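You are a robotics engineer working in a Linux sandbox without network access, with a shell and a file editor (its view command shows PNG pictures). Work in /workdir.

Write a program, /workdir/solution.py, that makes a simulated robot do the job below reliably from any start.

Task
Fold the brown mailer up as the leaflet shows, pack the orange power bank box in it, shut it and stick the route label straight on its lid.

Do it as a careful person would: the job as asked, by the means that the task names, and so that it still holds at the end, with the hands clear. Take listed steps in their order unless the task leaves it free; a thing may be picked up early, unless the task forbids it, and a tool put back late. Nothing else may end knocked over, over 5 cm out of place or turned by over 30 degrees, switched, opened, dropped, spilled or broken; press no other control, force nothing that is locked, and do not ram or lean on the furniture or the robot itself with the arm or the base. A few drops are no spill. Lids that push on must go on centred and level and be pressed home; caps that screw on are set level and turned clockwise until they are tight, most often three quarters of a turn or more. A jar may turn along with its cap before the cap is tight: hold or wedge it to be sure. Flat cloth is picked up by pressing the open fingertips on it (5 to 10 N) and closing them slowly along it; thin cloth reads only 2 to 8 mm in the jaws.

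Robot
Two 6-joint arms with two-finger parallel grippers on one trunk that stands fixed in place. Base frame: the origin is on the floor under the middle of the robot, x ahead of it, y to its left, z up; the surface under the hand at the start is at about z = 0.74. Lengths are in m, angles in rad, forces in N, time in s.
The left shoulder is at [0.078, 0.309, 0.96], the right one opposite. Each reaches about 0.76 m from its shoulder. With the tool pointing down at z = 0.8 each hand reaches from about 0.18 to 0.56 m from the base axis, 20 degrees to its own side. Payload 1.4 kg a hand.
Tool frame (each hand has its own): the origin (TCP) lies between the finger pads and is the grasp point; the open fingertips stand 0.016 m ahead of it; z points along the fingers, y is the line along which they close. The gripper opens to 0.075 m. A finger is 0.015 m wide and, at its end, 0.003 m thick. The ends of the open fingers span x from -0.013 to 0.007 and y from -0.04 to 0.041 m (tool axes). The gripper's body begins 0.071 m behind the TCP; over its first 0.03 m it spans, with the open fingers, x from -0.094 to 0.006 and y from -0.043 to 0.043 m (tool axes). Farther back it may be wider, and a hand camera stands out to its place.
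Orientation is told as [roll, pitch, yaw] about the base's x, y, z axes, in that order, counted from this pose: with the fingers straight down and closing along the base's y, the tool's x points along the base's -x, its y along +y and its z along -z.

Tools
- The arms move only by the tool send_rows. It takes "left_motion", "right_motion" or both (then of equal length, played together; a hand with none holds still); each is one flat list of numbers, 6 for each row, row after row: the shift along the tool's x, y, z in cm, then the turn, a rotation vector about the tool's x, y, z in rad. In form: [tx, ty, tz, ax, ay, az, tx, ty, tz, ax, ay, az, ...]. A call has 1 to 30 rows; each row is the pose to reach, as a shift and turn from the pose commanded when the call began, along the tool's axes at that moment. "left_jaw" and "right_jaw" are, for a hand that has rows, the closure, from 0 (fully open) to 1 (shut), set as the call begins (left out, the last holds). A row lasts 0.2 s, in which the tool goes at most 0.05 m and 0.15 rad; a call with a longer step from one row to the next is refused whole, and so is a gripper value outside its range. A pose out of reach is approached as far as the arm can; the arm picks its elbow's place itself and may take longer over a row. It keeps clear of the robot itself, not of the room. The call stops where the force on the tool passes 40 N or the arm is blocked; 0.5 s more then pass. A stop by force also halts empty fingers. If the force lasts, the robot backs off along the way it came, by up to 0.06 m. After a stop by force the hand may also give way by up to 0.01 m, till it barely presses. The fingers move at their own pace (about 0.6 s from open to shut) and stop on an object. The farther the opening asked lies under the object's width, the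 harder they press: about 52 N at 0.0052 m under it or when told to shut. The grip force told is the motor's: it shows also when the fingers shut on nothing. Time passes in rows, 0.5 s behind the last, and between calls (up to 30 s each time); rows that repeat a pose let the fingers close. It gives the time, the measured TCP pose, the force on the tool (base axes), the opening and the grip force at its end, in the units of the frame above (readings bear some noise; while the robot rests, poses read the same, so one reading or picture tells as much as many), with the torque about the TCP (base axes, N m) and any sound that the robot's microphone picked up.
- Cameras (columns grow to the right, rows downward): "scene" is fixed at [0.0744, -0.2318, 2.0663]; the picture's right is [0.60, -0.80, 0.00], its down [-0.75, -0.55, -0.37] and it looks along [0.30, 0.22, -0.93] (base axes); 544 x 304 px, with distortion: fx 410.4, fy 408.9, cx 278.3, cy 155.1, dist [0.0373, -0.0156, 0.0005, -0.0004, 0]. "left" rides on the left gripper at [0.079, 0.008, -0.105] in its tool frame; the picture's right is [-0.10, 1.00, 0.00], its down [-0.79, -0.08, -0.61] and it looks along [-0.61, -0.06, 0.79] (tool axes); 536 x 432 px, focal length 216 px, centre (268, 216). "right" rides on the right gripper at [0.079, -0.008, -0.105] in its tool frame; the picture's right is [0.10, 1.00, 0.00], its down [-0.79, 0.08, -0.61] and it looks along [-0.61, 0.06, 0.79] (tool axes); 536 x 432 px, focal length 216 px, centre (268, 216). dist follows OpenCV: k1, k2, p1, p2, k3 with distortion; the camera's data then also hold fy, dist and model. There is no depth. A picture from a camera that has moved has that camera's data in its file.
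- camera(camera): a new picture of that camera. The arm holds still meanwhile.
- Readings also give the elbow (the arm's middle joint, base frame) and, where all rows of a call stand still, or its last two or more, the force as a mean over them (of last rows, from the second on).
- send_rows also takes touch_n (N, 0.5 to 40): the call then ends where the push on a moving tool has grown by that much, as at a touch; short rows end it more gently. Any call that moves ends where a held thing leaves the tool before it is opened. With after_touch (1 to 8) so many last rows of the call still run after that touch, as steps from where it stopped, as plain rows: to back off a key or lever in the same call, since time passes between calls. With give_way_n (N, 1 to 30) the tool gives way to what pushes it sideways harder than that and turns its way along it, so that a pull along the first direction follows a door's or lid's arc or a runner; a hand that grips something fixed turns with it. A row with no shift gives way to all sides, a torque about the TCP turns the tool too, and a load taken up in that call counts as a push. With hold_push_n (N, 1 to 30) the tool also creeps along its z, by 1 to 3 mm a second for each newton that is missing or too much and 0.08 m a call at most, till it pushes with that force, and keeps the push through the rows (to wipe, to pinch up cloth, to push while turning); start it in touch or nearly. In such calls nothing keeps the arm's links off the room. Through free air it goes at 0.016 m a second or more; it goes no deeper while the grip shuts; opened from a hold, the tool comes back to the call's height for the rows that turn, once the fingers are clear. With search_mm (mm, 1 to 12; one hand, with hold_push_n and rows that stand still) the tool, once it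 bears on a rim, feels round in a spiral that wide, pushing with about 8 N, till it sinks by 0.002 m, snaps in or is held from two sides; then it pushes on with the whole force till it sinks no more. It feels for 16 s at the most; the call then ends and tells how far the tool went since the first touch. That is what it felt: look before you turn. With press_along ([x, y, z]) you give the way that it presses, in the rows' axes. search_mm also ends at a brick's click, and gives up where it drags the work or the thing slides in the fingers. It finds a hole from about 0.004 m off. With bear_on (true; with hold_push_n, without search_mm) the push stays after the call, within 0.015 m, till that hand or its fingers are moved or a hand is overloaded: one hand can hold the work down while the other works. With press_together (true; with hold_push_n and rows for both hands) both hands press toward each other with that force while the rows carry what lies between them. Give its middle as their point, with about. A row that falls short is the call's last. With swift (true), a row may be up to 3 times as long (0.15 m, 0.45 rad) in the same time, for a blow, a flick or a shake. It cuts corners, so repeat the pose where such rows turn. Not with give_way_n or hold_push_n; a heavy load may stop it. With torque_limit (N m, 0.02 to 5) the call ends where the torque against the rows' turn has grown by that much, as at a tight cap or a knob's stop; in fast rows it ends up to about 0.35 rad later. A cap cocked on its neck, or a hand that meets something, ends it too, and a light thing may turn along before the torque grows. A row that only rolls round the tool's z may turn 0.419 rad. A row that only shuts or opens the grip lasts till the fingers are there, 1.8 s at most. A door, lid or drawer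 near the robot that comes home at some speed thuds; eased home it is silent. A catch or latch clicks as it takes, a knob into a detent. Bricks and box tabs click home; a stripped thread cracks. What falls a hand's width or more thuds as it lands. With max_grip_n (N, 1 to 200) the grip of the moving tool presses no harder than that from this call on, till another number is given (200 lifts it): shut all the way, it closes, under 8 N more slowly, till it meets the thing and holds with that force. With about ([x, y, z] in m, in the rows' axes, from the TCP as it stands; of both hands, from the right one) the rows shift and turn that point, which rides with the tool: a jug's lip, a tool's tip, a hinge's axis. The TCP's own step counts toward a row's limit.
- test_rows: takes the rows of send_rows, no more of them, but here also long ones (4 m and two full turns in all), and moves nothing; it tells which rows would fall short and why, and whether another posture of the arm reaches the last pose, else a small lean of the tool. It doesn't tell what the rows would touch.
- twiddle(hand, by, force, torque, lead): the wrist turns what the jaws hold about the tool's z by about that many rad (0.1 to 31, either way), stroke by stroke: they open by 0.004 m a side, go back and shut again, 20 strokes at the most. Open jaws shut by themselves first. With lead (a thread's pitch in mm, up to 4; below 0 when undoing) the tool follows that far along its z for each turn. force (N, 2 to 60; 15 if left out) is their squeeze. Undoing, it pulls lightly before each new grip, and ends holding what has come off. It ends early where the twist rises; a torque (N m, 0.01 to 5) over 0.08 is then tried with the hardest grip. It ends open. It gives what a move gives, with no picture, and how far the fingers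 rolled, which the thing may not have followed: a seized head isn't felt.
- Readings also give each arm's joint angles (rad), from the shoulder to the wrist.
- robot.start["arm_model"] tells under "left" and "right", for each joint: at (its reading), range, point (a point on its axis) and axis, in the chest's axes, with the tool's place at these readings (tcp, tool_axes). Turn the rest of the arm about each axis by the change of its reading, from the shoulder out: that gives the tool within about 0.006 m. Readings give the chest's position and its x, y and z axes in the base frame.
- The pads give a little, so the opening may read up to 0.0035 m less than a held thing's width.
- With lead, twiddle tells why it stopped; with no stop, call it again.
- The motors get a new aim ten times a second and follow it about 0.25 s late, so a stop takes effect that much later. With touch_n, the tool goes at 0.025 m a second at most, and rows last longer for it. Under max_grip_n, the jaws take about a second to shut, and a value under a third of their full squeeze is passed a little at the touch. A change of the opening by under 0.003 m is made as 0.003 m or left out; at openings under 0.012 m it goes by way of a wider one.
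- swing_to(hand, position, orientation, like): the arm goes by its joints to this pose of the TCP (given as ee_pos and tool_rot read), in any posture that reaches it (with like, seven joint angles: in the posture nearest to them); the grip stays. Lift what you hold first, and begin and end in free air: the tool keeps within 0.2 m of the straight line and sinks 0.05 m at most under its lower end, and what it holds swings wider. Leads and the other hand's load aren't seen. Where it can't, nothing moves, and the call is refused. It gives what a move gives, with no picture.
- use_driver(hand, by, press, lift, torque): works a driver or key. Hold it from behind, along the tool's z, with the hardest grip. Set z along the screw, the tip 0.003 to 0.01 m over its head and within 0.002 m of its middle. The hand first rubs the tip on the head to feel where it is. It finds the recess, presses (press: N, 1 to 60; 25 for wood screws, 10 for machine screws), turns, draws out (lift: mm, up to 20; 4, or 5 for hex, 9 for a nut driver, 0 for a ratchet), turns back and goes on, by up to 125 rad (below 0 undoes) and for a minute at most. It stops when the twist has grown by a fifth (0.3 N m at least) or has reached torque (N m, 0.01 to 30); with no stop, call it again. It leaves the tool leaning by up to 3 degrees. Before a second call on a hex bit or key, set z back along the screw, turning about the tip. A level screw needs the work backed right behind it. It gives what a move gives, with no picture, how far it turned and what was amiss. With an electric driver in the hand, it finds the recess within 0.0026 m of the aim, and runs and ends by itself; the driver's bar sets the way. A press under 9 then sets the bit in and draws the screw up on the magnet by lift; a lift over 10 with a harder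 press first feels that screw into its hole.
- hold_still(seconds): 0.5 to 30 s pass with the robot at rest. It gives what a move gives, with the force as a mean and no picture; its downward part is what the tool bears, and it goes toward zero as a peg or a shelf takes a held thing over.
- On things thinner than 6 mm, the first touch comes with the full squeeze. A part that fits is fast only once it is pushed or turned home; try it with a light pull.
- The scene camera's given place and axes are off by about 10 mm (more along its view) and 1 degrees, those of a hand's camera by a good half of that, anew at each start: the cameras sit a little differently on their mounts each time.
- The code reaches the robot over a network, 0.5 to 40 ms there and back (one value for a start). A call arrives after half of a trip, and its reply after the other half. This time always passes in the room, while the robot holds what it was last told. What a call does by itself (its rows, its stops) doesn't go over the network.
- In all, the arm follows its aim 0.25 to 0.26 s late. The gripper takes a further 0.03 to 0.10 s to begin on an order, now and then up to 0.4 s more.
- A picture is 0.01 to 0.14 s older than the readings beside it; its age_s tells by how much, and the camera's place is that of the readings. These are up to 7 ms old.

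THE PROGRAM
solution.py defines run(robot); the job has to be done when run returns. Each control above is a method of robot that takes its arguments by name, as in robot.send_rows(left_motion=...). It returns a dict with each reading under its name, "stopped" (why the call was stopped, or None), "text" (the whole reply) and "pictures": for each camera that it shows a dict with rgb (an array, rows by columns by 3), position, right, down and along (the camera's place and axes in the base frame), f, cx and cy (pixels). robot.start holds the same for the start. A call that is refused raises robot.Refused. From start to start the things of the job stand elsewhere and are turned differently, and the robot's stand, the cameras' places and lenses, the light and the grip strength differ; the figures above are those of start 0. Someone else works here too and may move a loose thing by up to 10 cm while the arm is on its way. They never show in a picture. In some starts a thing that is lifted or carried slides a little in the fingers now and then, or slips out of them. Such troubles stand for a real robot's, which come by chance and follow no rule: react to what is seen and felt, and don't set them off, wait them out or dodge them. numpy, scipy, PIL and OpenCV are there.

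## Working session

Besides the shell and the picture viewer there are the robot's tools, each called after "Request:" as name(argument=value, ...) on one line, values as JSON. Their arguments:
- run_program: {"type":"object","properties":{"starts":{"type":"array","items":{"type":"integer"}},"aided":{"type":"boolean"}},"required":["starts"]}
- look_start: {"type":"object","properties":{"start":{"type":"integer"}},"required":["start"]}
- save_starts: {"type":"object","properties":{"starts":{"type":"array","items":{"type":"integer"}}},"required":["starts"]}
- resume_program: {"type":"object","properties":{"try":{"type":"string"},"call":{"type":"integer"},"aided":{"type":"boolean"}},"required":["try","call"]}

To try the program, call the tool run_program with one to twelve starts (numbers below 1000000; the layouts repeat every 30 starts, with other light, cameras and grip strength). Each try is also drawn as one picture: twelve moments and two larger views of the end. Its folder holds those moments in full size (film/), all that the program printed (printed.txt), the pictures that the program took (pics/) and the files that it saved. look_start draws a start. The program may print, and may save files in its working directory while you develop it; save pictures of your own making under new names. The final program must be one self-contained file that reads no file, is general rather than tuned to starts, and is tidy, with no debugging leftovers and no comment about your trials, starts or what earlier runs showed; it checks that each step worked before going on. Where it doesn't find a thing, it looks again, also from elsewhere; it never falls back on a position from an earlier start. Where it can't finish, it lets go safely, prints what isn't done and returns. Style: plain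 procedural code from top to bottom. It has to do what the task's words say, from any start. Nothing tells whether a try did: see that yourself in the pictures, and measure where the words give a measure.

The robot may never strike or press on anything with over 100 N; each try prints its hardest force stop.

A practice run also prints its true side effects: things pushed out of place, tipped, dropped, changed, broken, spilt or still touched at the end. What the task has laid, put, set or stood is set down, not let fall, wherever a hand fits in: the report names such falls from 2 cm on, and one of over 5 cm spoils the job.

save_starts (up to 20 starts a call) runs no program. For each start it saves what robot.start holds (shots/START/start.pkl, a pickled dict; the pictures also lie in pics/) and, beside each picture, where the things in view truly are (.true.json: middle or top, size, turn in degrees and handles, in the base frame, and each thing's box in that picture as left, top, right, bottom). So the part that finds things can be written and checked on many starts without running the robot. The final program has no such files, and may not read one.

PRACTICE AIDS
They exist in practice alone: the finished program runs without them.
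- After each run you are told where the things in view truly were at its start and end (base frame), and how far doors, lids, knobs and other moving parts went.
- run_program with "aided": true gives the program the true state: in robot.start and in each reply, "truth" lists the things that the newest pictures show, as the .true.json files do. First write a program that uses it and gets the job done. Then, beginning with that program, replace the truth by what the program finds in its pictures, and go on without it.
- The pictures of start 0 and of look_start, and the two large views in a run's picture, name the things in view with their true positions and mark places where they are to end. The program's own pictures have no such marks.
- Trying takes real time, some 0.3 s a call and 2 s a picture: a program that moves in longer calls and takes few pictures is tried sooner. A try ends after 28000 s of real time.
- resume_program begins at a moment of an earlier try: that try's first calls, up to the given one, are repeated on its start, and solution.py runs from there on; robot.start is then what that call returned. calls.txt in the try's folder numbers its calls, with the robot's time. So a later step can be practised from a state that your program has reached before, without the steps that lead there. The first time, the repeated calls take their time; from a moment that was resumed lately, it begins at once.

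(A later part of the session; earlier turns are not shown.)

View /workdir/tmp/m0.png

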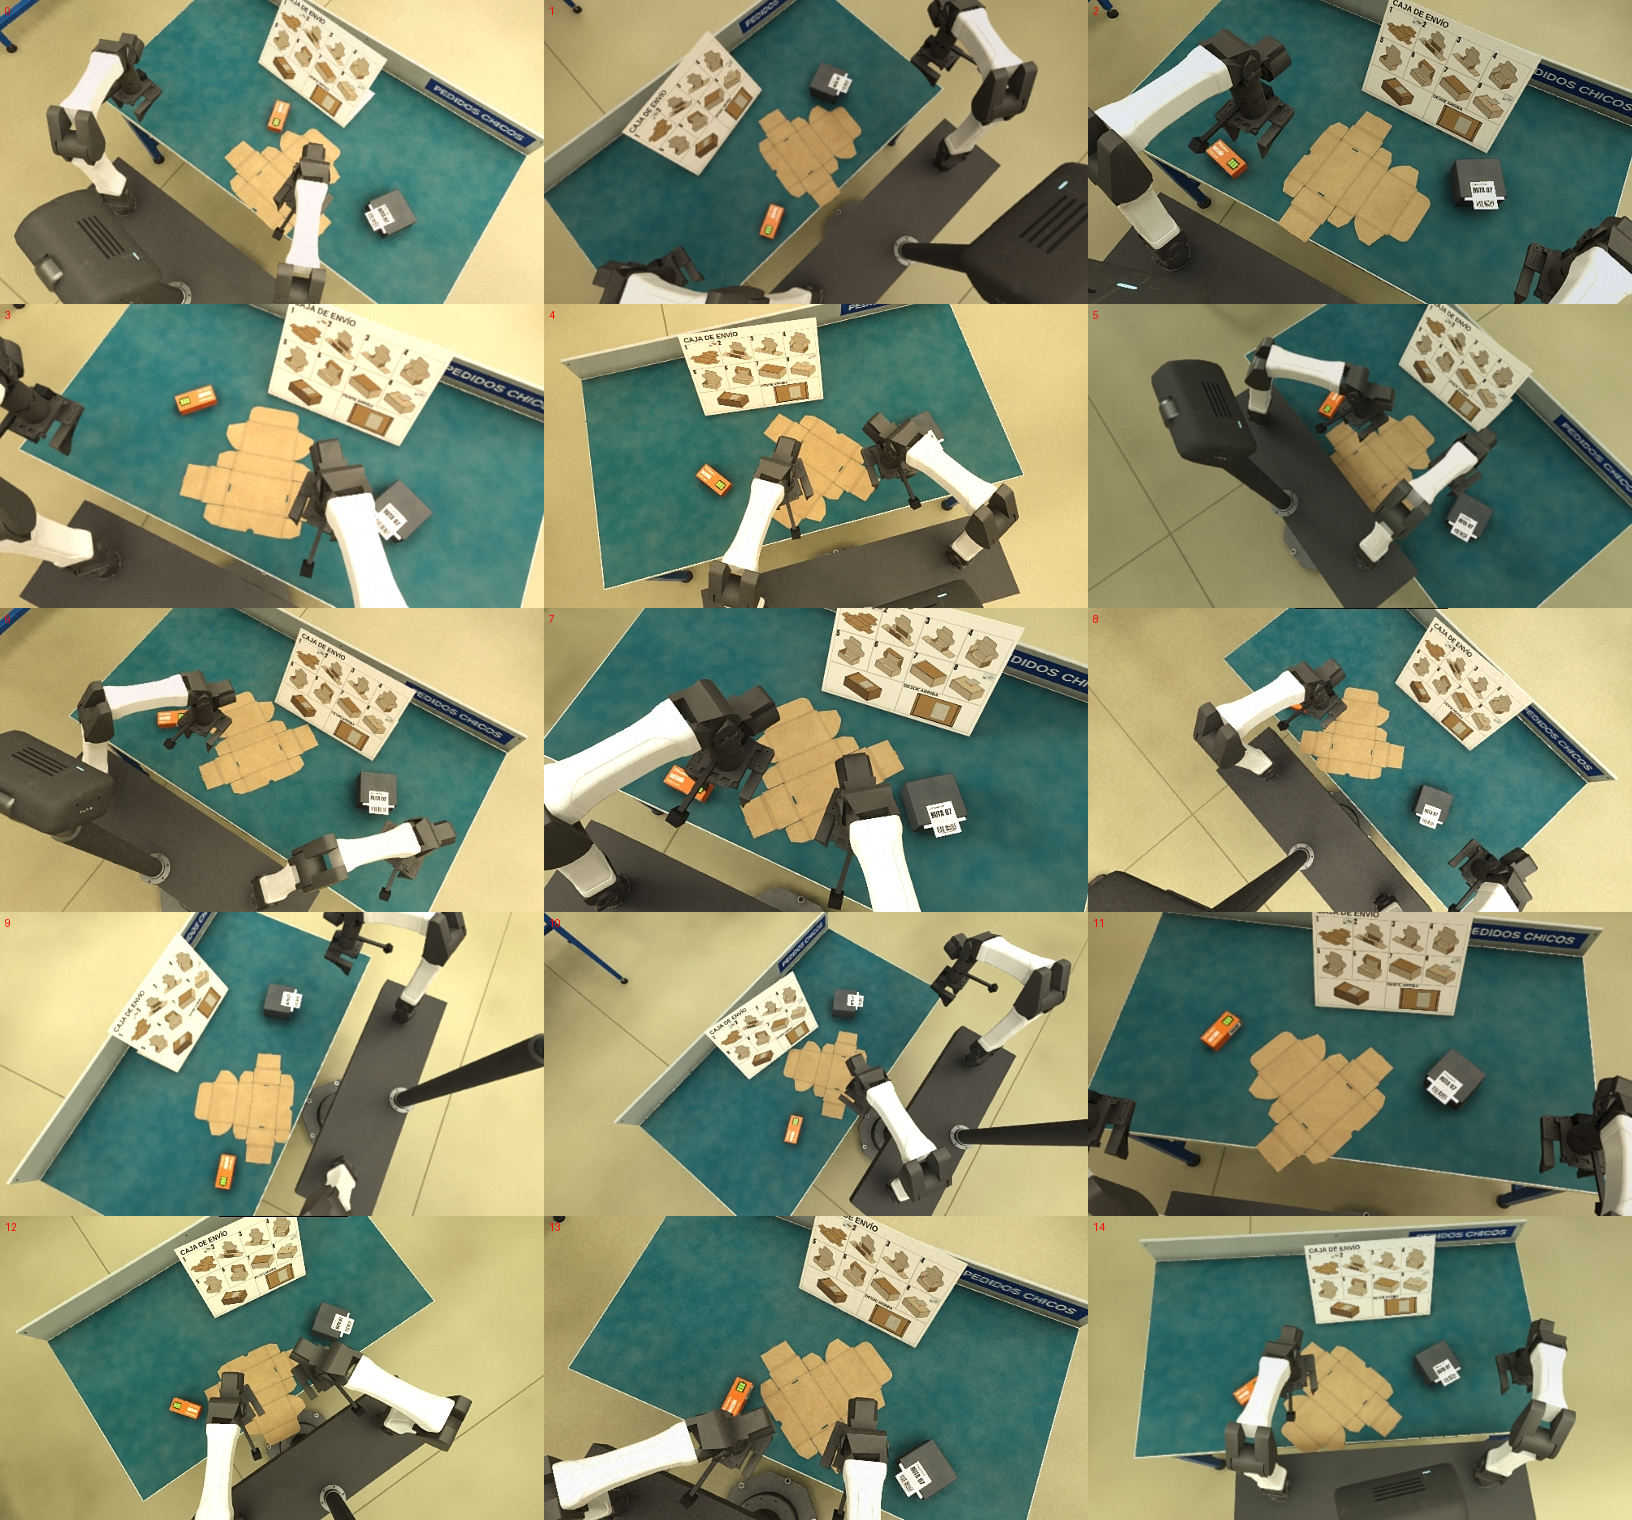

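View /workdir/tmp/m1.png

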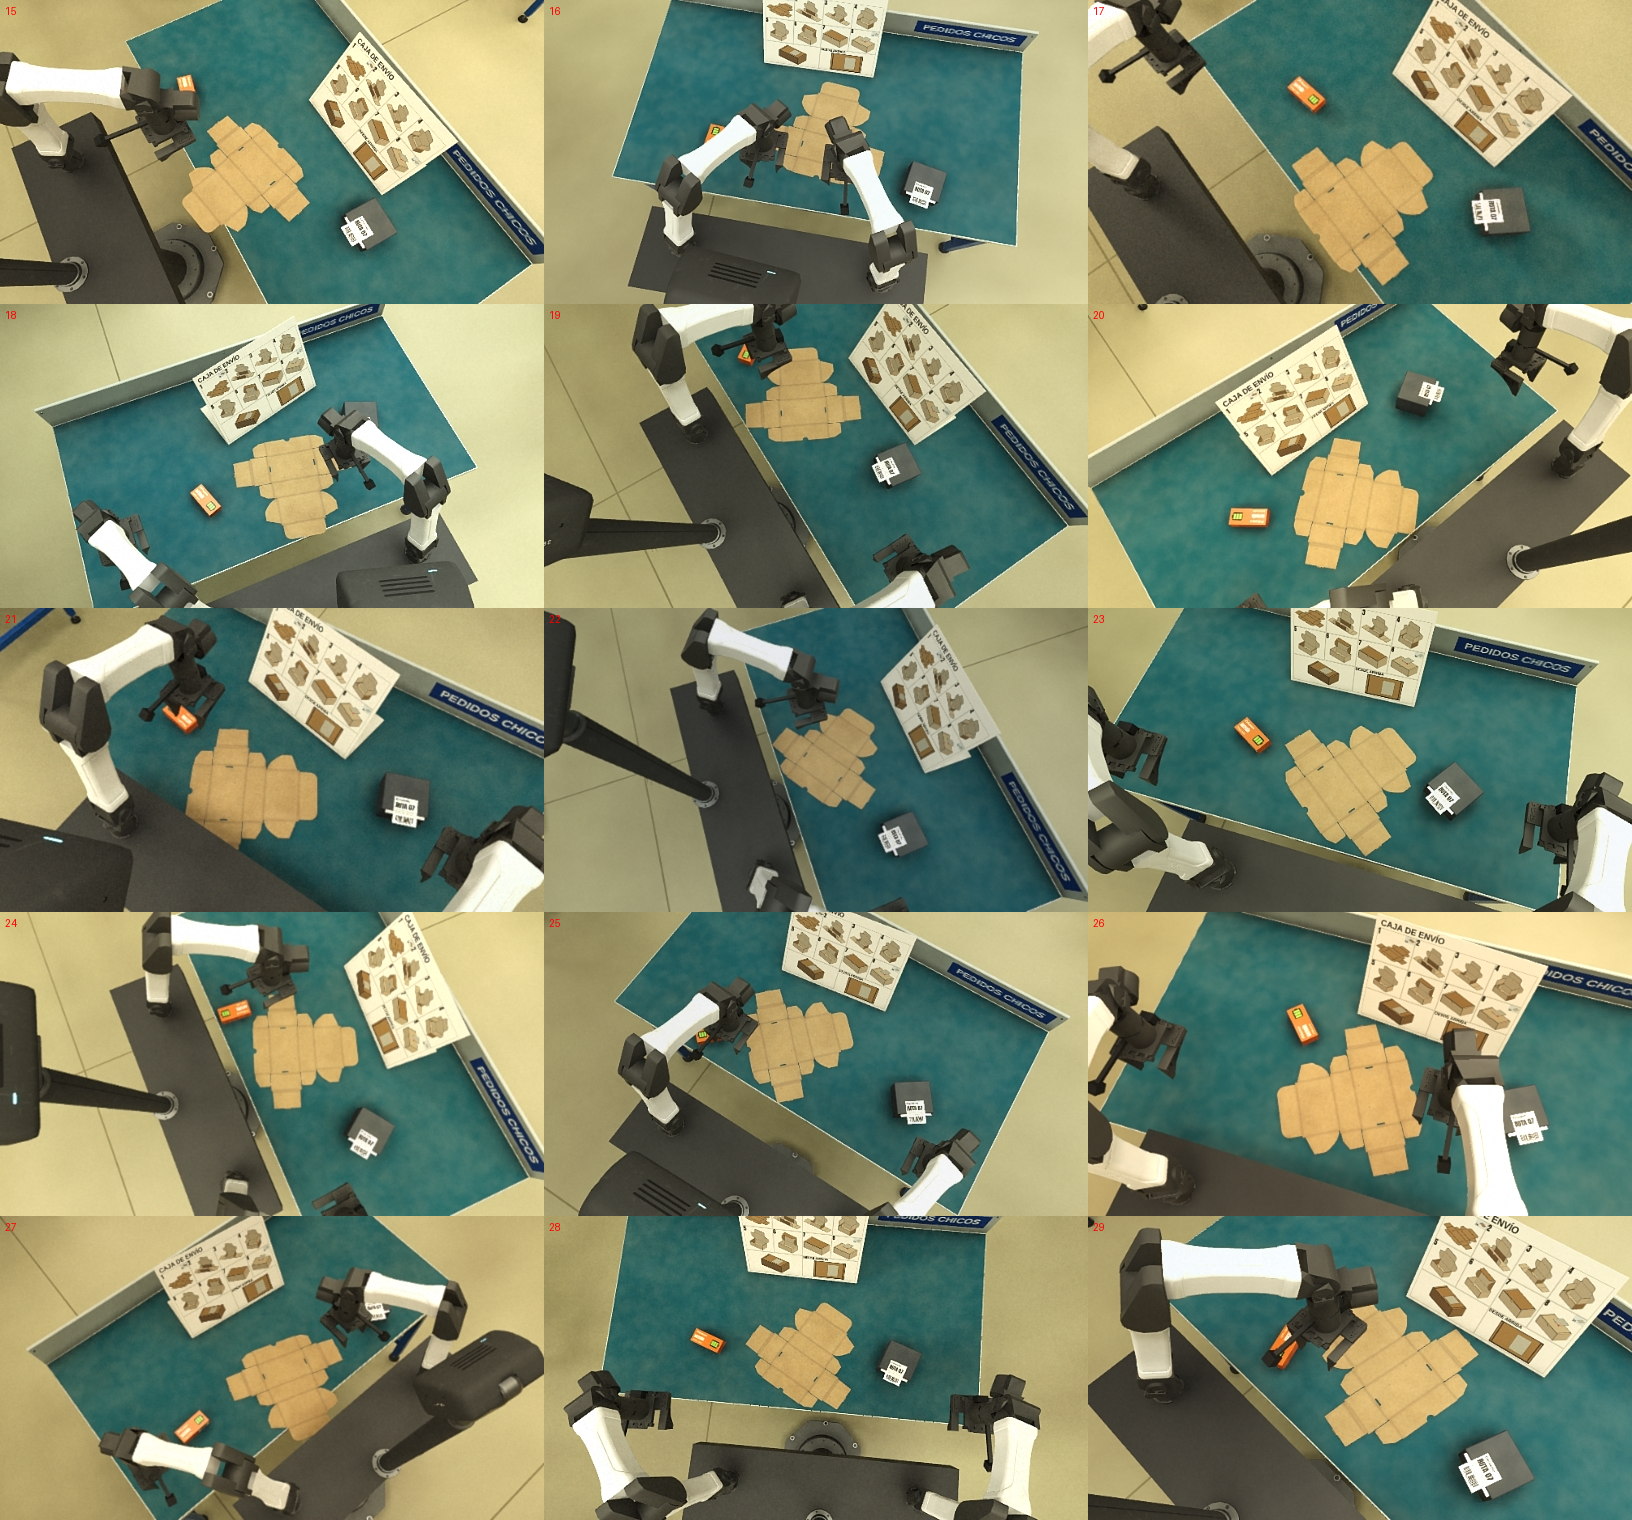

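```bash
cd /workdir; cat > solution.py <<'EOF'
import numpy as np, os, sys
from scipy.spatial.transform import Rotation as Rot
R0=np.diag([-1.,1,-1])
def rpy(r): return Rot.from_euler('xyz',r).as_matrix()@R0
def run(robot):
    print(os.getcwd(), os.listdir('.'), os.path.exists('/workdir/shots'), sys.version, os.cpu_count())
    print([a for a in dir(robot) if not a.startswith('_')])
    s=robot.start
    print(s.keys())
    for t in s['truth']: print(t)
    def show(r):
        print(r['text']); print(r.keys(), list(r.get('pictures',{}).keys()))
    r=robot.swing_to(hand='left',position=[0.25,0.5,1.0],orientation=[0,0,0]); show(r)
    for p,o in [([0.45,-0.05,1.0],[0,-1.2,0.3]),([0.5,0.0,1.0],[0,-1.4,0.3]),([0.55,0.0,0.97],[0,-1.4,0.3]),([0.55,0.1,0.97],[0,-1.4,0.3])]:
        try:
            r=robot.swing_to(hand='right',position=p,orientation=o); show(r)
        except robot.Refused as e: print('refused',e); continue
        r=robot.camera(camera='right'); show(r)
    r=robot.send_rows(right_motion=[0,0,-2,0,0,0]); show(r)
    r=robot.test_rows(right_motion=[0,0,-2,0,0,0]); show(r)
EOF
```

```text
(no output)
```

Request:
run_program(starts=[0], aided=true)

```text
start 0: the program ran to its end; ended at 6 s after 11 calls; force stops 0; side effects: none; picture: runs/003_start0/film.png
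truly, at the start (base frame, m): brown mailer middle [0.409, -0.014, 0.741], turned -97.0 degrees; orange power bank box middle [0.632, 0.143, 0.755], turned -160.0 degrees; brown mailer inside top [0.413, -0.014, 0.743], turned -97.0 degrees; route label middle [0.513, -0.342, 0.815], turned -119.0 degrees; brown mailer right front ear middle [0.316, -0.11, 0.741], turned to -0.0 degrees (shut 90.0, open 0.0); brown mailer right wall top middle [0.39, -0.163, 0.741], turned to -0.0 degrees (shut 90.0, open 0.0); brown mailer right outer wall middle [0.394, -0.131, 0.741], turned to -0.0 degrees (shut 90.0, open 0.0); brown mailer right inner wall middle [0.385, -0.195, 0.741], turned to -0.0 degrees (shut 90.0, open 0.0); brown mailer front wall middle [0.329, -0.003, 0.741], turned to 0.0 degrees (shut 90.0, open 0.0); brown mailer right back ear middle [0.474, -0.13, 0.741], turned to 0.0 degrees (shut 90.0, open 0.0); brown mailer back wall middle [0.49, -0.024, 0.741], turned to -0.0 degrees (shut 90.0, open 0.0); brown mailer left front ear middle [0.344, 0.103, 0.741], turned to -0.0 degrees (shut 90.0, open 0.0); brown mailer right lid wing middle [0.556, -0.132, 0.741], turned to 0.0 degrees (shut 90.0, open 0.0); brown mailer left outer wall middle [0.425, 0.103, 0.741], turned to -0.0 degrees (shut 90.0, open 0.0); brown mailer lid middle [0.568, -0.034, 0.741], turned to -0.0 degrees (shut 90.0, open 0.0); brown mailer left back ear middle [0.502, 0.083, 0.741], turned to 0.0 degrees (shut 90.0, open 0.0)
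truly, at the end (base frame, m): brown mailer middle [0.409, -0.014, 0.741], turned -97.0 degrees; orange power bank box middle [0.632, 0.143, 0.755], turned -160.0 degrees; brown mailer inside top [0.413, -0.014, 0.743], turned -97.0 degrees; route label middle [0.513, -0.342, 0.815], turned -119.0 degrees; brown mailer left back ear middle [0.502, 0.083, 0.741], turned to 0.0 degrees (shut 90.0, open 0.0); brown mailer left lid wing middle [0.581, 0.063, 0.741], turned to 0.0 degrees (shut 90.0, open 0.0); brown mailer left outer wall middle [0.425, 0.103, 0.741], turned to -0.0 degrees (shut 90.0, open 0.0); brown mailer left wall top middle [0.429, 0.136, 0.741], turned to -0.0 degrees (shut 90.0, open 0.0); brown mailer lid middle [0.568, -0.034, 0.741], turned to -0.0 degrees (shut 90.0, open 0.0); brown mailer back wall middle [0.49, -0.024, 0.741], turned to -0.0 degrees (shut 90.0, open 0.0); brown mailer left inner wall middle [0.433, 0.168, 0.741], turned to -0.0 degrees (shut 90.0, open 0.0); brown mailer tuck flap middle [0.643, -0.044, 0.741], turned to -0.0 degrees (shut 90.0, open 0.0); brown mailer left front ear middle [0.344, 0.103, 0.741], turned to -0.0 degrees (shut 90.0, open 0.0); brown mailer right lid wing middle [0.556, -0.132, 0.741], turned to 0.0 degrees (shut 90.0, open 0.0); brown mailer right back ear middle [0.474, -0.13, 0.741], turned to 0.0 degrees (shut 90.0, open 0.0); brown mailer front wall middle [0.329, -0.003, 0.741], turned to 0.0 degrees (shut 90.0, open 0.0)
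truly, parts that move: brown mailer right front ear turns from 90 (shut) to 0 (open) degrees: -0 at the start, -0 to -0 on the way, -0 at the end; brown mailer right wall top turns from 90 (shut) to 0 (open) degrees: -0 at the start, -0 to -0 on the way, -0 at the end; brown mailer right outer wall turns from 90 (shut) to 0 (open) degrees: -0 at the start, -0 to -0 on the way, -0 at the end; brown mailer right inner wall turns from 90 (shut) to 0 (open) degrees: -0 at the start, -0 to -0 on the way, -0 at the end; brown mailer front wall turns from 90 (shut) to 0 (open) degrees: 0 at the start, 0 to 0 on the way, 0 at the end; brown mailer right back ear turns from 90 (shut) to 0 (open) degrees: 0 at the start, 0 to 0 on the way, 0 at the end; brown mailer back wall turns from 90 (shut) to 0 (open) degrees: -0 at the start, -0 to -0 on the way, -0 at the end; brown mailer left front ear turns from 90 (shut) to 0 (open) degrees: -0 at the start, -0 to -0 on the way, -0 at the end
9]
left_tool_rot: [0.01, -0.012, 0.01]
left_contact_force: [-4.9, -4.3, -4.6]
left_wrist_torque: [0.04, -0.06, 0.06]
left_finger_gap: 0.075
left_finger_force: 0.1
left_joint angles: [-0.705, 0.12, 0.0, 1.616, 1.388, 1.573, -0.696]
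left_elbow: [0.099, 0.3339, 1.2221]
right_ee_pos: [0.5437, 0.1071, 0.9836]
right_tool_rot: [0.079, -1.433, 0.269]
right_contact_force: [-8.0, -6.6, 0.1]
right_wrist_torque: [0.07, -0.11, 0.07]
right_finger_gap: 0.075
right_finger_force: 0.0
right_joint angles: [0.812, 0.67, 0.0, 1.573, -0.518, 2.03, 0.079]
right_elbow: [0.1871, -0.1662, 1.1671]
chest position: [0.0001, 0.0001, 0.9599]
chest axes: [[1.0, 0.0, 0.0], [0.0, 1.0, 0.0], [0.0, 0.0, 1.0]]
dict_keys(['stopped', 'text', 't', 'left_ee_pos', 'left_tool_rot', 'left_contact_force', 'left_wrist_torque', 'left_finger_gap', 'left_finger_force', 'left_joint angles', 'left_elbow', 'right_ee_pos', 'right_tool_rot', 'right_contact_force', 'right_wrist_torque', 'right_finger_gap', 'right_finger_force', 'right_joint angles', 'right_elbow', 'chest position', 'chest axes', 'truth', 'pictures']) []
taken
dict_keys(['stopped', 'text', 'taken', 'truth', 'pictures']) ['right']
t: 5.6
left_ee_pos: [0.2498, 0.4991, 0.9999]
left_tool_rot: [0.01, -0.012, 0.009]
left_contact_force: [-4.8, -4.6, -3.7]
left_wrist_torque: [0.05, -0.09, 0.06]
left_finger_gap: 0.075
left_finger_force: 0.1
left_joint angles: [-0.705, 0.12, 0.0, 1.616, 1.388, 1.573, -0.696]
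left_elbow: [0.099, 0.3339, 1.2221]
right_ee_pos: [0.5342, 0.096, 0.9561]
right_tool_rot: [-0.133, -1.37, 0.449]
right_contact_force: [5.8, 5.5, -2.5]
right_wrist_torque: [-0.04, -0.1, 0.14]
right_finger_gap: 0.075
right_finger_force: 0.2
right_joint angles: [0.819, 0.67, 0.0, 1.628, -0.501, 2.066, 0.082]
right_elbow: [0.1859, -0.1662, 1.1668]
right joints allow a turn about the tool's z of: [1.92, -2.094]
chest position: [0.0001, -0.0, 0.9599]
chest axes: [[1.0, 0.0, 0.0], [0.0, 1.0, 0.0], [0.0, 0.0, 1.0]]
dict_keys(['stopped', 'text', 't', 'left_ee_pos', 'left_tool_rot', 'left_contact_force', 'left_wrist_torque', 'left_finger_gap', 'left_finger_force', 'left_joint angles', 'left_elbow', 'right_ee_pos', 'right_tool_rot', 'right_contact_force', 'right_wrist_torque', 'right_finger_gap', 'right_finger_force', 'right_joint angles', 'right_elbow', "right joints allow a turn about the tool's z of", 'chest position', 'chest axes', 'truth', 'pictures']) []
every row is in reach
dict_keys(['stopped', 'text', 'every row is in reach', 'truth', 'pictures']) []
```

```bash
cd /workdir; ls runs runs/003_start0 runs/003_start0/*/; cat runs/003_start0/calls.txt; head -c 600 runs/003_start0/printed.txt; grep -E "right_ee|right_tool|refus" runs/003_start0/printed.txt; python3 -c "
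from PIL import Image
import glob
fs=sorted(glob.glob('runs/003_start0/pics/*right.png'))
print(fs)
W=Image.new('RGB',(536*3,432*2))
for i,f in enumerate(fs[-6:]): W.paste(Image.open(f).rotate(180),((i%3)*536,(i//3)*432))
W.save('tmp/a.png')"
```

```text
runs:
003_start0

runs/003_start0:
calls.txt
film
film.png
pics
printed.txt
solution.py

runs/003_start0/film/:
00_0s.png
01_0s.png
02_0s.png
03_6s.png
04_6s.png
05_6s.png
06_6s.png
07_6s.png
08_6s.png
09_6s.png
10_6s.png
11_6s.png

runs/003_start0/pics/:
000_left.json
000_left.png
000_right.json
000_right.png
000_scene.json
000_scene.png
003_right.json
003_right.png
005_right.json
005_right.png
007_right.json
007_right.png
009_right.json
009_right.png
1 0.9 s swing_to
2 2.2 s swing_to
3 2.2 s camera
4 3.1 s swing_to
5 3.1 s camera
6 3.9 s swing_to
7 3.9 s camera
8 4.9 s swing_to
9 4.9 s camera
10 5.6 s send_rows
11 5.6 s test_rows
/workdir/runs/003_start0 ['.link', 'solution.py', 'printed.txt', 'pics'] True 3.13.15 (main, Aug  5 2026, 12:25:43) [GCC 15.3.0] 2
['Refused', 'start']
dict_keys(['stopped', 'text', 't', 'left_ee_pos', 'left_tool_rot', 'left_contact_force', 'left_wrist_torque', 'left_finger_gap', 'left_finger_force', 'left_joint angles', 'left_elbow', 'right_ee_pos', 'right_tool_rot', 'right_contact_force', 'right_wrist_torque', 'right_finger_gap', 'right_finger_force', 'right_joint angles', 'right_elbow', 'chest position', 'chest axes', 'truth', 'pictures', 'arm_model'])
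{'name': 'brown mailer', 'centre': [0.dict_keys(['stopped', 'text', 't', 'left_ee_pos', 'left_tool_rot', 'left_contact_force', 'left_wrist_torque', 'left_finger_gap', 'left_finger_force', 'left_joint angles', 'left_elbow', 'right_ee_pos', 'right_tool_rot', 'right_contact_force', 'right_wrist_torque', 'right_finger_gap', 'right_finger_force', 'right_joint angles', 'right_elbow', 'chest position', 'chest axes', 'truth', 'pictures', 'arm_model'])
right_ee_pos: [0.3056, -0.1318, 1.0046]
right_tool_rot: [0.023, -0.004, 0.012]
dict_keys(['stopped', 'text', 't', 'left_ee_pos', 'left_tool_rot', 'left_contact_force', 'left_wrist_torque', 'left_finger_gap', 'left_finger_force', 'left_joint angles', 'left_elbow', 'right_ee_pos', 'right_tool_rot', 'right_contact_force', 'right_wrist_torque', 'right_finger_gap', 'right_finger_force', 'right_joint angles', 'right_elbow', 'chest position', 'chest axes', 'truth', 'pictures']) []
right_ee_pos: [0.4447, -0.0502, 0.9805]
right_tool_rot: [0.007, -1.114, 0.304]
dict_keys(['stopped', 'text', 't', 'left_ee_pos', 'left_tool_rot', 'left_contact_force', 'left_wrist_torque', 'left_finger_gap', 'left_finger_force', 'left_joint angles', 'left_elbow', 'right_ee_pos', 'right_tool_rot', 'right_contact_force', 'right_wrist_torque', 'right_finger_gap', 'right_finger_force', 'right_joint angles', 'right_elbow', 'chest position', 'chest axes', 'truth', 'pictures']) []
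right_ee_pos: [0.4892, -0.0071, 0.9787]
right_tool_rot: [-0.045, -1.318, 0.358]
dict_keys(['stopped', 'text', 't', 'left_ee_pos', 'left_tool_rot', 'left_contact_force', 'left_wrist_torque', 'left_finger_gap', 'left_finger_force', 'left_joint angles', 'left_elbow', 'right_ee_pos', 'right_tool_rot', 'right_contact_force', 'right_wrist_torque', 'right_finger_gap', 'right_finger_force', 'right_joint angles', 'right_elbow', 'chest position', 'chest axes', 'truth', 'pictures']) []
right_ee_pos: [0.5421, -0.0083, 0.9594]
right_tool_rot: [-0.046, -1.356, 0.32]
dict_keys(['stopped', 'text', 't', 'left_ee_pos', 'left_tool_rot', 'left_contact_force', 'left_wrist_torque', 'left_finger_gap', 'left_finger_force', 'left_joint angles', 'left_elbow', 'right_ee_pos', 'right_tool_rot', 'right_contact_force', 'right_wrist_torque', 'right_finger_gap', 'right_finger_force', 'right_joint angles', 'right_elbow', 'chest position', 'chest axes', 'truth', 'pictures']) []
right_ee_pos: [0.5437, 0.1071, 0.9836]
right_tool_rot: [0.079, -1.433, 0.269]
dict_keys(['stopped', 'text', 't', 'left_ee_pos', 'left_tool_rot', 'left_contact_force', 'left_wrist_torque', 'left_finger_gap', 'left_finger_force', 'left_joint angles', 'left_elbow', 'right_ee_pos', 'right_tool_rot', 'right_contact_force', 'right_wrist_torque', 'right_finger_gap', 'right_finger_force', 'right_joint angles', 'right_elbow', 'chest position', 'chest axes', 'truth', 'pictures']) []
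right_ee_pos: [0.5342, 0.096, 0.9561]
right_tool_rot: [-0.133, -1.37, 0.449]
dict_keys(['stopped', 'text', 't', 'left_ee_pos', 'left_tool_rot', 'left_contact_force', 'left_wrist_torque', 'left_finger_gap', 'left_finger_force', 'left_joint angles', 'left_elbow', 'right_ee_pos', 'right_tool_rot', 'right_contact_force', 'right_wrist_torque', 'right_finger_gap', 'right_finger_force', 'right_joint angles', 'right_elbow', "right joints allow a turn about the tool's z of", 'chest position', 'chest axes', 'truth', 'pictures']) []
['runs/003_start0/pics/000_right.png', 'runs/003_start0/pics/003_right.png', 'runs/003_start0/pics/005_right.png', 'runs/003_start0/pics/007_right.png', 'runs/003_start0/pics/009_right.png']
```

View /workdir/tmp/a.png

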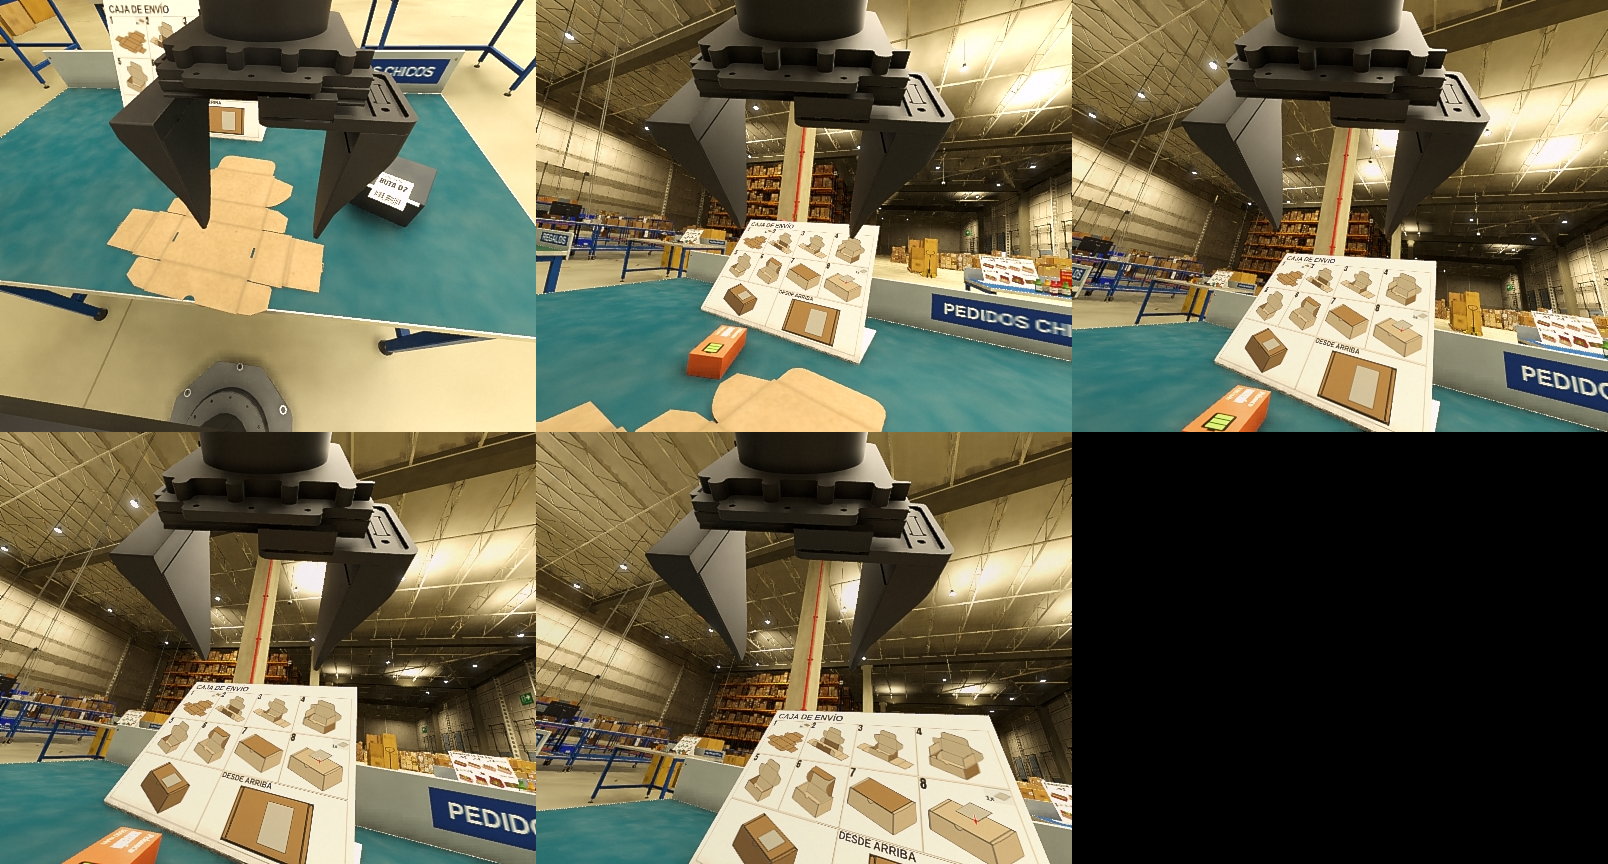

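View /workdir/runs/003_start0/film.png

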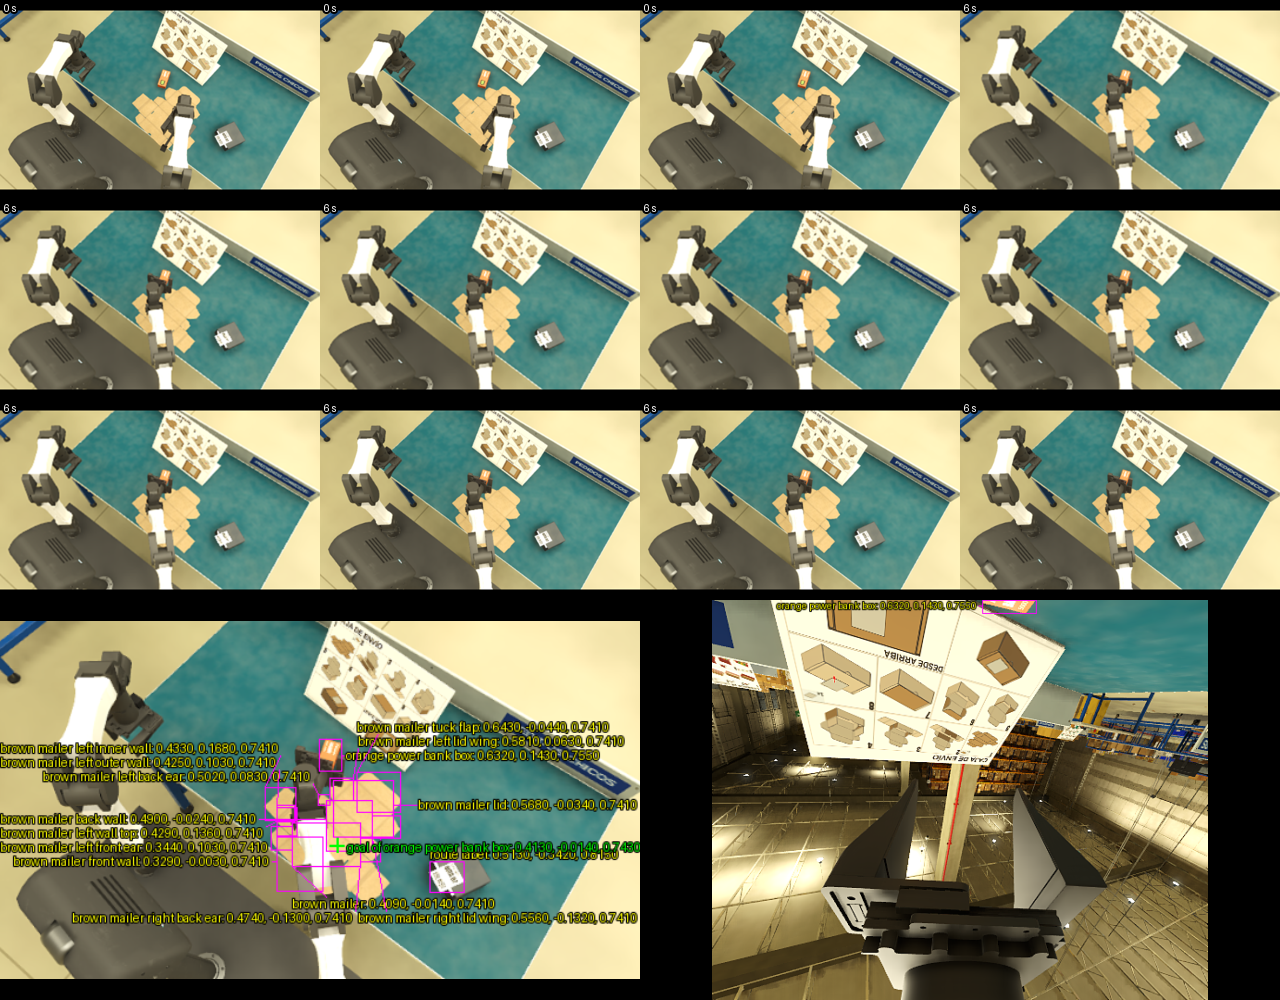

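```bash
cd /workdir; cat > solution.py <<'EOF'
import numpy as np, os, sys
def run(robot):
    r=robot.swing_to(hand='left',position=[0.2,0.5,1.0],orientation=[0,0,0])
    for p,o in [([0.5,0.0,1.05],[0,-1.0,0.1]),([0.58,0.03,1.07],[0,-1.0,0.1]),([0.60,-0.10,1.07],[0,-1.0,0.1]),([0.60,0.06,1.08],[0,-1.05,0.1]),([0.58,-0.1,1.02],[0,-0.8,0.1]),([0.62,-0.14,1.08],[0,-1.05,0.1])]:
        try:
            r=robot.swing_to(hand='right',position=p,orientation=o)
        except robot.Refused as e: print('refused',e); continue
        r=robot.camera(camera='right')
EOF
cat > sheet.py <<'EOF'
import sys,glob
from PIL import Image, ImageDraw
def sheet(fs,out='tmp/a.png',cols=3,scale=1.0,crop=None):
    ims=[]
    for f in fs:
        a=Image.open(f).convert('RGB')
        if ('left' in f or 'right' in f) and a.size==(536,432): a=a.rotate(180)
        if crop: a=a.crop(crop)
        if scale!=1: a=a.resize((int(a.width*scale),int(a.height*scale)),Image.LANCZOS)
        ImageDraw.Draw(a).text((3,3),f.split('/')[-1],fill=(255,0,0)); ims.append(a)
    w=max(a.width for a in ims); h=max(a.height for a in ims)
    cols=min(cols,len(ims))
    W=Image.new('RGB',(w*cols,h*((len(ims)+cols-1)//cols)))
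    for i,a in enumerate(ims): W.paste(a,((i%cols)*w,(i//cols)*h))
    W.save(out)
if __name__=='__main__':
    import argparse
    p=argparse.ArgumentParser(); p.add_argument('fs',nargs='+'); p.add_argument('-c',type=int,default=3); p.add_argument('-s',type=float,default=1); p.add_argument('-o',default='tmp/a.png'); p.add_argument('-k',type=int,nargs=4)
    a=p.parse_args(); sheet(a.fs,a.o,a.c,a.s,a.k)
EOF
```

```text
(no output)
```

Request:
run_program(starts=[5])

```text
start 5: the program ran to its end; ended at 7 s after 12 calls; force stops 0; side effects: none; picture: runs/004_start5/film.png
truly, at the start (base frame, m): brown mailer middle [0.264, -0.049, 0.741], turned -88.0 degrees; orange power bank box middle [0.305, 0.244, 0.755], turned -157.0 degrees; brown mailer inside top [0.268, -0.049, 0.743], turned -88.0 degrees; route label middle [0.375, -0.413, 0.815], turned -69.0 degrees; label feeder middle [0.417, -0.396, 0.777], turned -69.0 degrees; brown mailer right inner wall middle [0.27, -0.232, 0.741], turned to -0.0 degrees (shut 90.0, open 0.0); brown mailer right back ear middle [0.347, -0.154, 0.741], turned to 0.0 degrees (shut 90.0, open 0.0); brown mailer right wall top middle [0.269, -0.2, 0.741], turned to -0.0 degrees (shut 90.0, open 0.0); brown mailer right lid wing middle [0.428, -0.142, 0.741], turned to 0.0 degrees (shut 90.0, open 0.0); brown mailer right outer wall middle [0.268, -0.167, 0.741], turned to -0.0 degrees (shut 90.0, open 0.0); brown mailer left outer wall middle [0.26, 0.069, 0.741], turned to -0.0 degrees (shut 90.0, open 0.0); brown mailer left wall top middle [0.259, 0.102, 0.741], turned to -0.0 degrees (shut 90.0, open 0.0); brown mailer left front ear middle [0.181, 0.056, 0.741], turned to -0.0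 degrees (shut 90.0, open 0.0); brown mailer left back ear middle [0.34, 0.061, 0.741], turned to 0.0 degrees (shut 90.0, open 0.0); brown mailer front wall middle [0.183, -0.052, 0.741], turned to 0.0 degrees (shut 90.0, open 0.0); brown mailer back wall middle [0.345, -0.047, 0.741], turned to -0.0 degrees (shut 90.0, open 0.0)
truly, at the end (base frame, m): brown mailer middle [0.264, -0.049, 0.741], turned -88.0 degrees; orange power bank box middle [0.305, 0.244, 0.755], turned -157.0 degrees; brown mailer inside top [0.268, -0.049, 0.743], turned -88.0 degrees; route label middle [0.375, -0.413, 0.815], turned -69.0 degrees; mailer leaflet middle [0.741, 0.032, 0.873], turned -83.0 degrees; brown mailer tuck flap middle [0.5, -0.042, 0.741], turned to -0.0 degrees (shut 90.0, open 0.0); brown mailer right lid wing middle [0.428, -0.142, 0.741], turned to 0.0 degrees (shut 90.0, open 0.0); brown mailer lid middle [0.424, -0.044, 0.741], turned to -0.0 degrees (shut 90.0, open 0.0); brown mailer right back ear middle [0.347, -0.154, 0.741], turned to 0.0 degrees (shut 90.0, open 0.0); brown mailer left lid wing middle [0.421, 0.054, 0.741], turned to 0.0 degrees (shut 90.0, open 0.0); label feeder middle [0.417, -0.396, 0.777], turned -69.0 degrees; brown mailer back wall middle [0.345, -0.047, 0.741], turned to -0.0 degrees (shut 90.0, open 0.0)
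truly, parts that move: brown mailer right inner wall turns from 90 (shut) to 0 (open) degrees: -0 at the start, -0 to -0 on the way, -0 at the end; brown mailer right back ear turns from 90 (shut) to 0 (open) degrees: 0 at the start, 0 to 0 on the way, 0 at the end; brown mailer right wall top turns from 90 (shut) to 0 (open) degrees: -0 at the start, -0 to -0 on the way, -0 at the end; brown mailer right lid wing turns from 90 (shut) to 0 (open) degrees: 0 at the start, 0 to 0 on the way, 0 at the end; brown mailer right outer wall turns from 90 (shut) to 0 (open) degrees: -0 at the start, -0 to -0 on the way, -0 at the end; brown mailer left outer wall turns from 90 (shut) to 0 (open) degrees: -0 at the start, -0 to -0 on the way, -0 at the end; brown mailer left wall top turns from 90 (shut) to 0 (open) degrees: -0 at the start, -0 to -0 on the way, -0 at the end; brown mailer left front ear turns from 90 (shut) to 0 (open) degrees: -0 at the start, -0 to -0 on the way, -0 at the end
refused it found no way there; nothing moved
```

```bash
cd /workdir; python3 sheet.py $(ls runs/004_start5/pics/*right.png | tail -n +2)
```

```text
(no output)
```

View /workdir/tmp/a.png

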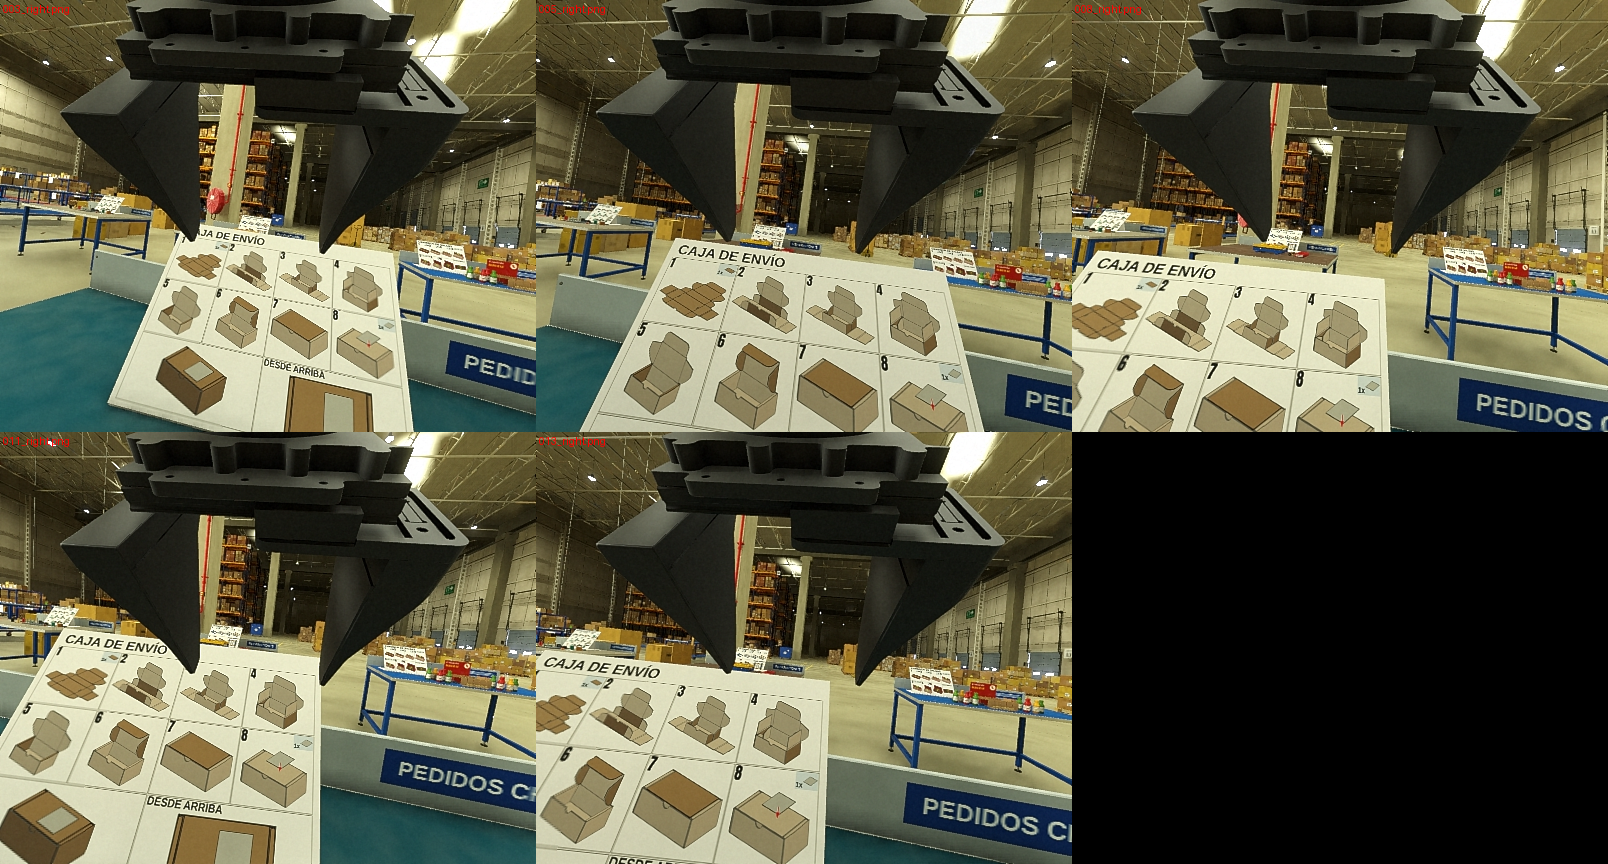

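```bash
cd /workdir; python3 -c "
from PIL import Image
a=Image.open('runs/004_start5/pics/005_right.png').rotate(180).crop((60,235,430,432)).resize((370*4,197*4),Image.LANCZOS)
b=Image.open('runs/003_start0/pics/007_right.png').rotate(180).crop((100,340,370,432)).resize((270*5,92*5),Image.LANCZOS)
W=Image.new('RGB',(1480,788+460)); W.paste(a,(0,0)); W.paste(b,(0,788)); W.save('tmp/a.png')
"
python3 -c "
import pickle,numpy as np
from scipy.spatial.transform import Rotation as Rot
np.set_printoptions(precision=3,suppress=True,linewidth=200)
R0=np.diag([-1.,1,-1])
for i in range(0,30,2):
    s=pickle.load(open(f'shots/{i}/start.pkl','rb'))
    out=[]
    for h in ['left','right']:
        R=Rot.from_euler('xyz',s[h+'_tool_rot']).as_matrix()@R0; p=np.array(s[h+'_ee_pos']); c=s['pictures'][h]
        out+=[R.T@(c['position']-p),R.T@c['along'],c['f'],c['rgb'].shape,c.get('dist')]
    print(i,*out,s['pictures']['scene']['position'],s['pictures']['scene']['f'])
"
```

```text
0 [ 0.08   0.008 -0.105] [-0.609 -0.06   0.791] 215.7 (432, 536, 3) None [ 0.079 -0.008 -0.105] [-0.61   0.058  0.79 ] 215.7 (432, 536, 3) None [ 0.074 -0.232  2.066] 410.4
2 [ 0.079  0.007 -0.105] [-0.608 -0.058  0.792] 215.7 (432, 536, 3) None [ 0.08  -0.007 -0.105] [-0.608  0.061  0.791] 215.7 (432, 536, 3) None [ 0.072 -0.161  1.786] 410.4
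4 [ 0.08   0.008 -0.105] [-0.608 -0.062  0.792] 215.7 (432, 536, 3) None [ 0.079 -0.007 -0.105] [-0.609  0.057  0.791] 215.7 (432, 536, 3) None [0.08  0.093 2.099] 410.4
6 [ 0.079  0.009 -0.106] [-0.608 -0.061  0.792] 215.7 (432, 536, 3) None [ 0.079 -0.009 -0.106] [-0.609  0.058  0.791] 215.7 (432, 536, 3) None [ 0.015 -0.384  2.095] 410.4
8 [ 0.078  0.008 -0.105] [-0.609 -0.06   0.791] 215.7 (432, 536, 3) None [ 0.08  -0.009 -0.106] [-0.608  0.06   0.791] 215.7 (432, 536, 3) None [ 0.238 -0.024  1.829] 266.6
10 [ 0.08   0.008 -0.105] [-0.609 -0.059  0.791] 215.7 (432, 536, 3) None [ 0.078 -0.008 -0.106] [-0.609  0.061  0.791] 215.7 (432, 536, 3) None [0.365 0.321 1.793] 231.6
12 [ 0.079  0.009 -0.106] [-0.609 -0.059  0.791] 215.7 (432, 536, 3) None [ 0.079 -0.009 -0.106] [-0.608  0.059  0.792] 215.7 (432, 536, 3) None [ 0.331 -0.024  1.776] 256.6
14 [ 0.08   0.009 -0.105] [-0.61 -0.06  0.79] 215.7 (432, 536, 3) None [ 0.079 -0.008 -0.105] [-0.609  0.06   0.791] 215.7 (432, 536, 3) None [-0.006  0.045  2.108] 410.4
16 [ 0.079  0.009 -0.105] [-0.61 -0.06  0.79] 215.7 (432, 536, 3) None [ 0.079 -0.009 -0.105] [-0.61   0.061  0.79 ] 215.7 (432, 536, 3) None [ 0.022 -0.123  2.15 ] 410.4
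18 [ 0.078  0.008 -0.105] [-0.608 -0.058  0.792] 215.7 (432, 536, 3) None [ 0.08  -0.009 -0.106] [-0.608  0.06   0.792] 215.7 (432, 536, 3) None [0.038 0.145 2.131] 410.4
20 [ 0.079  0.007 -0.105] [-0.609 -0.059  0.791] 215.7 (432, 536, 3) None [ 0.079 -0.007 -0.106] [-0.609  0.059  0.791] 215.7 (432, 536, 3) None [0.132 0.391 1.805] 342.9
22 [ 0.078  0.007 -0.105] [-0.61  -0.059  0.791] 215.7 (432, 536, 3) None [ 0.08  -0.007 -0.105] [-0.61   0.059  0.79 ] 215.7 (432, 536, 3) None [ 0.258 -0.301  1.809] 296.0
24 [ 0.078  0.007 -0.105] [-0.609 -0.06   0.791] 215.7 (432, 536, 3) None [ 0.08  -0.008 -0.106] [-0.609  0.06   0.791] 215.7 (432, 536, 3) None [ 0.238 -0.182  1.843] 317.4
26 [ 0.078  0.008 -0.105] [-0.609 -0.058  0.791] 215.7 (432, 536, 3) None [ 0.08  -0.008 -0.106] [-0.609  0.061  0.791] 215.7 (432, 536, 3) None [ 0.139 -0.119  1.78 ] 393.3
28 [ 0.08   0.008 -0.105] [-0.609 -0.057  0.791] 215.7 (432, 536, 3) None [ 0.078 -0.008 -0.106] [-0.61   0.062  0.79 ] 215.7 (432, 536, 3) None [0.34  0.015 1.854] 302.3
```

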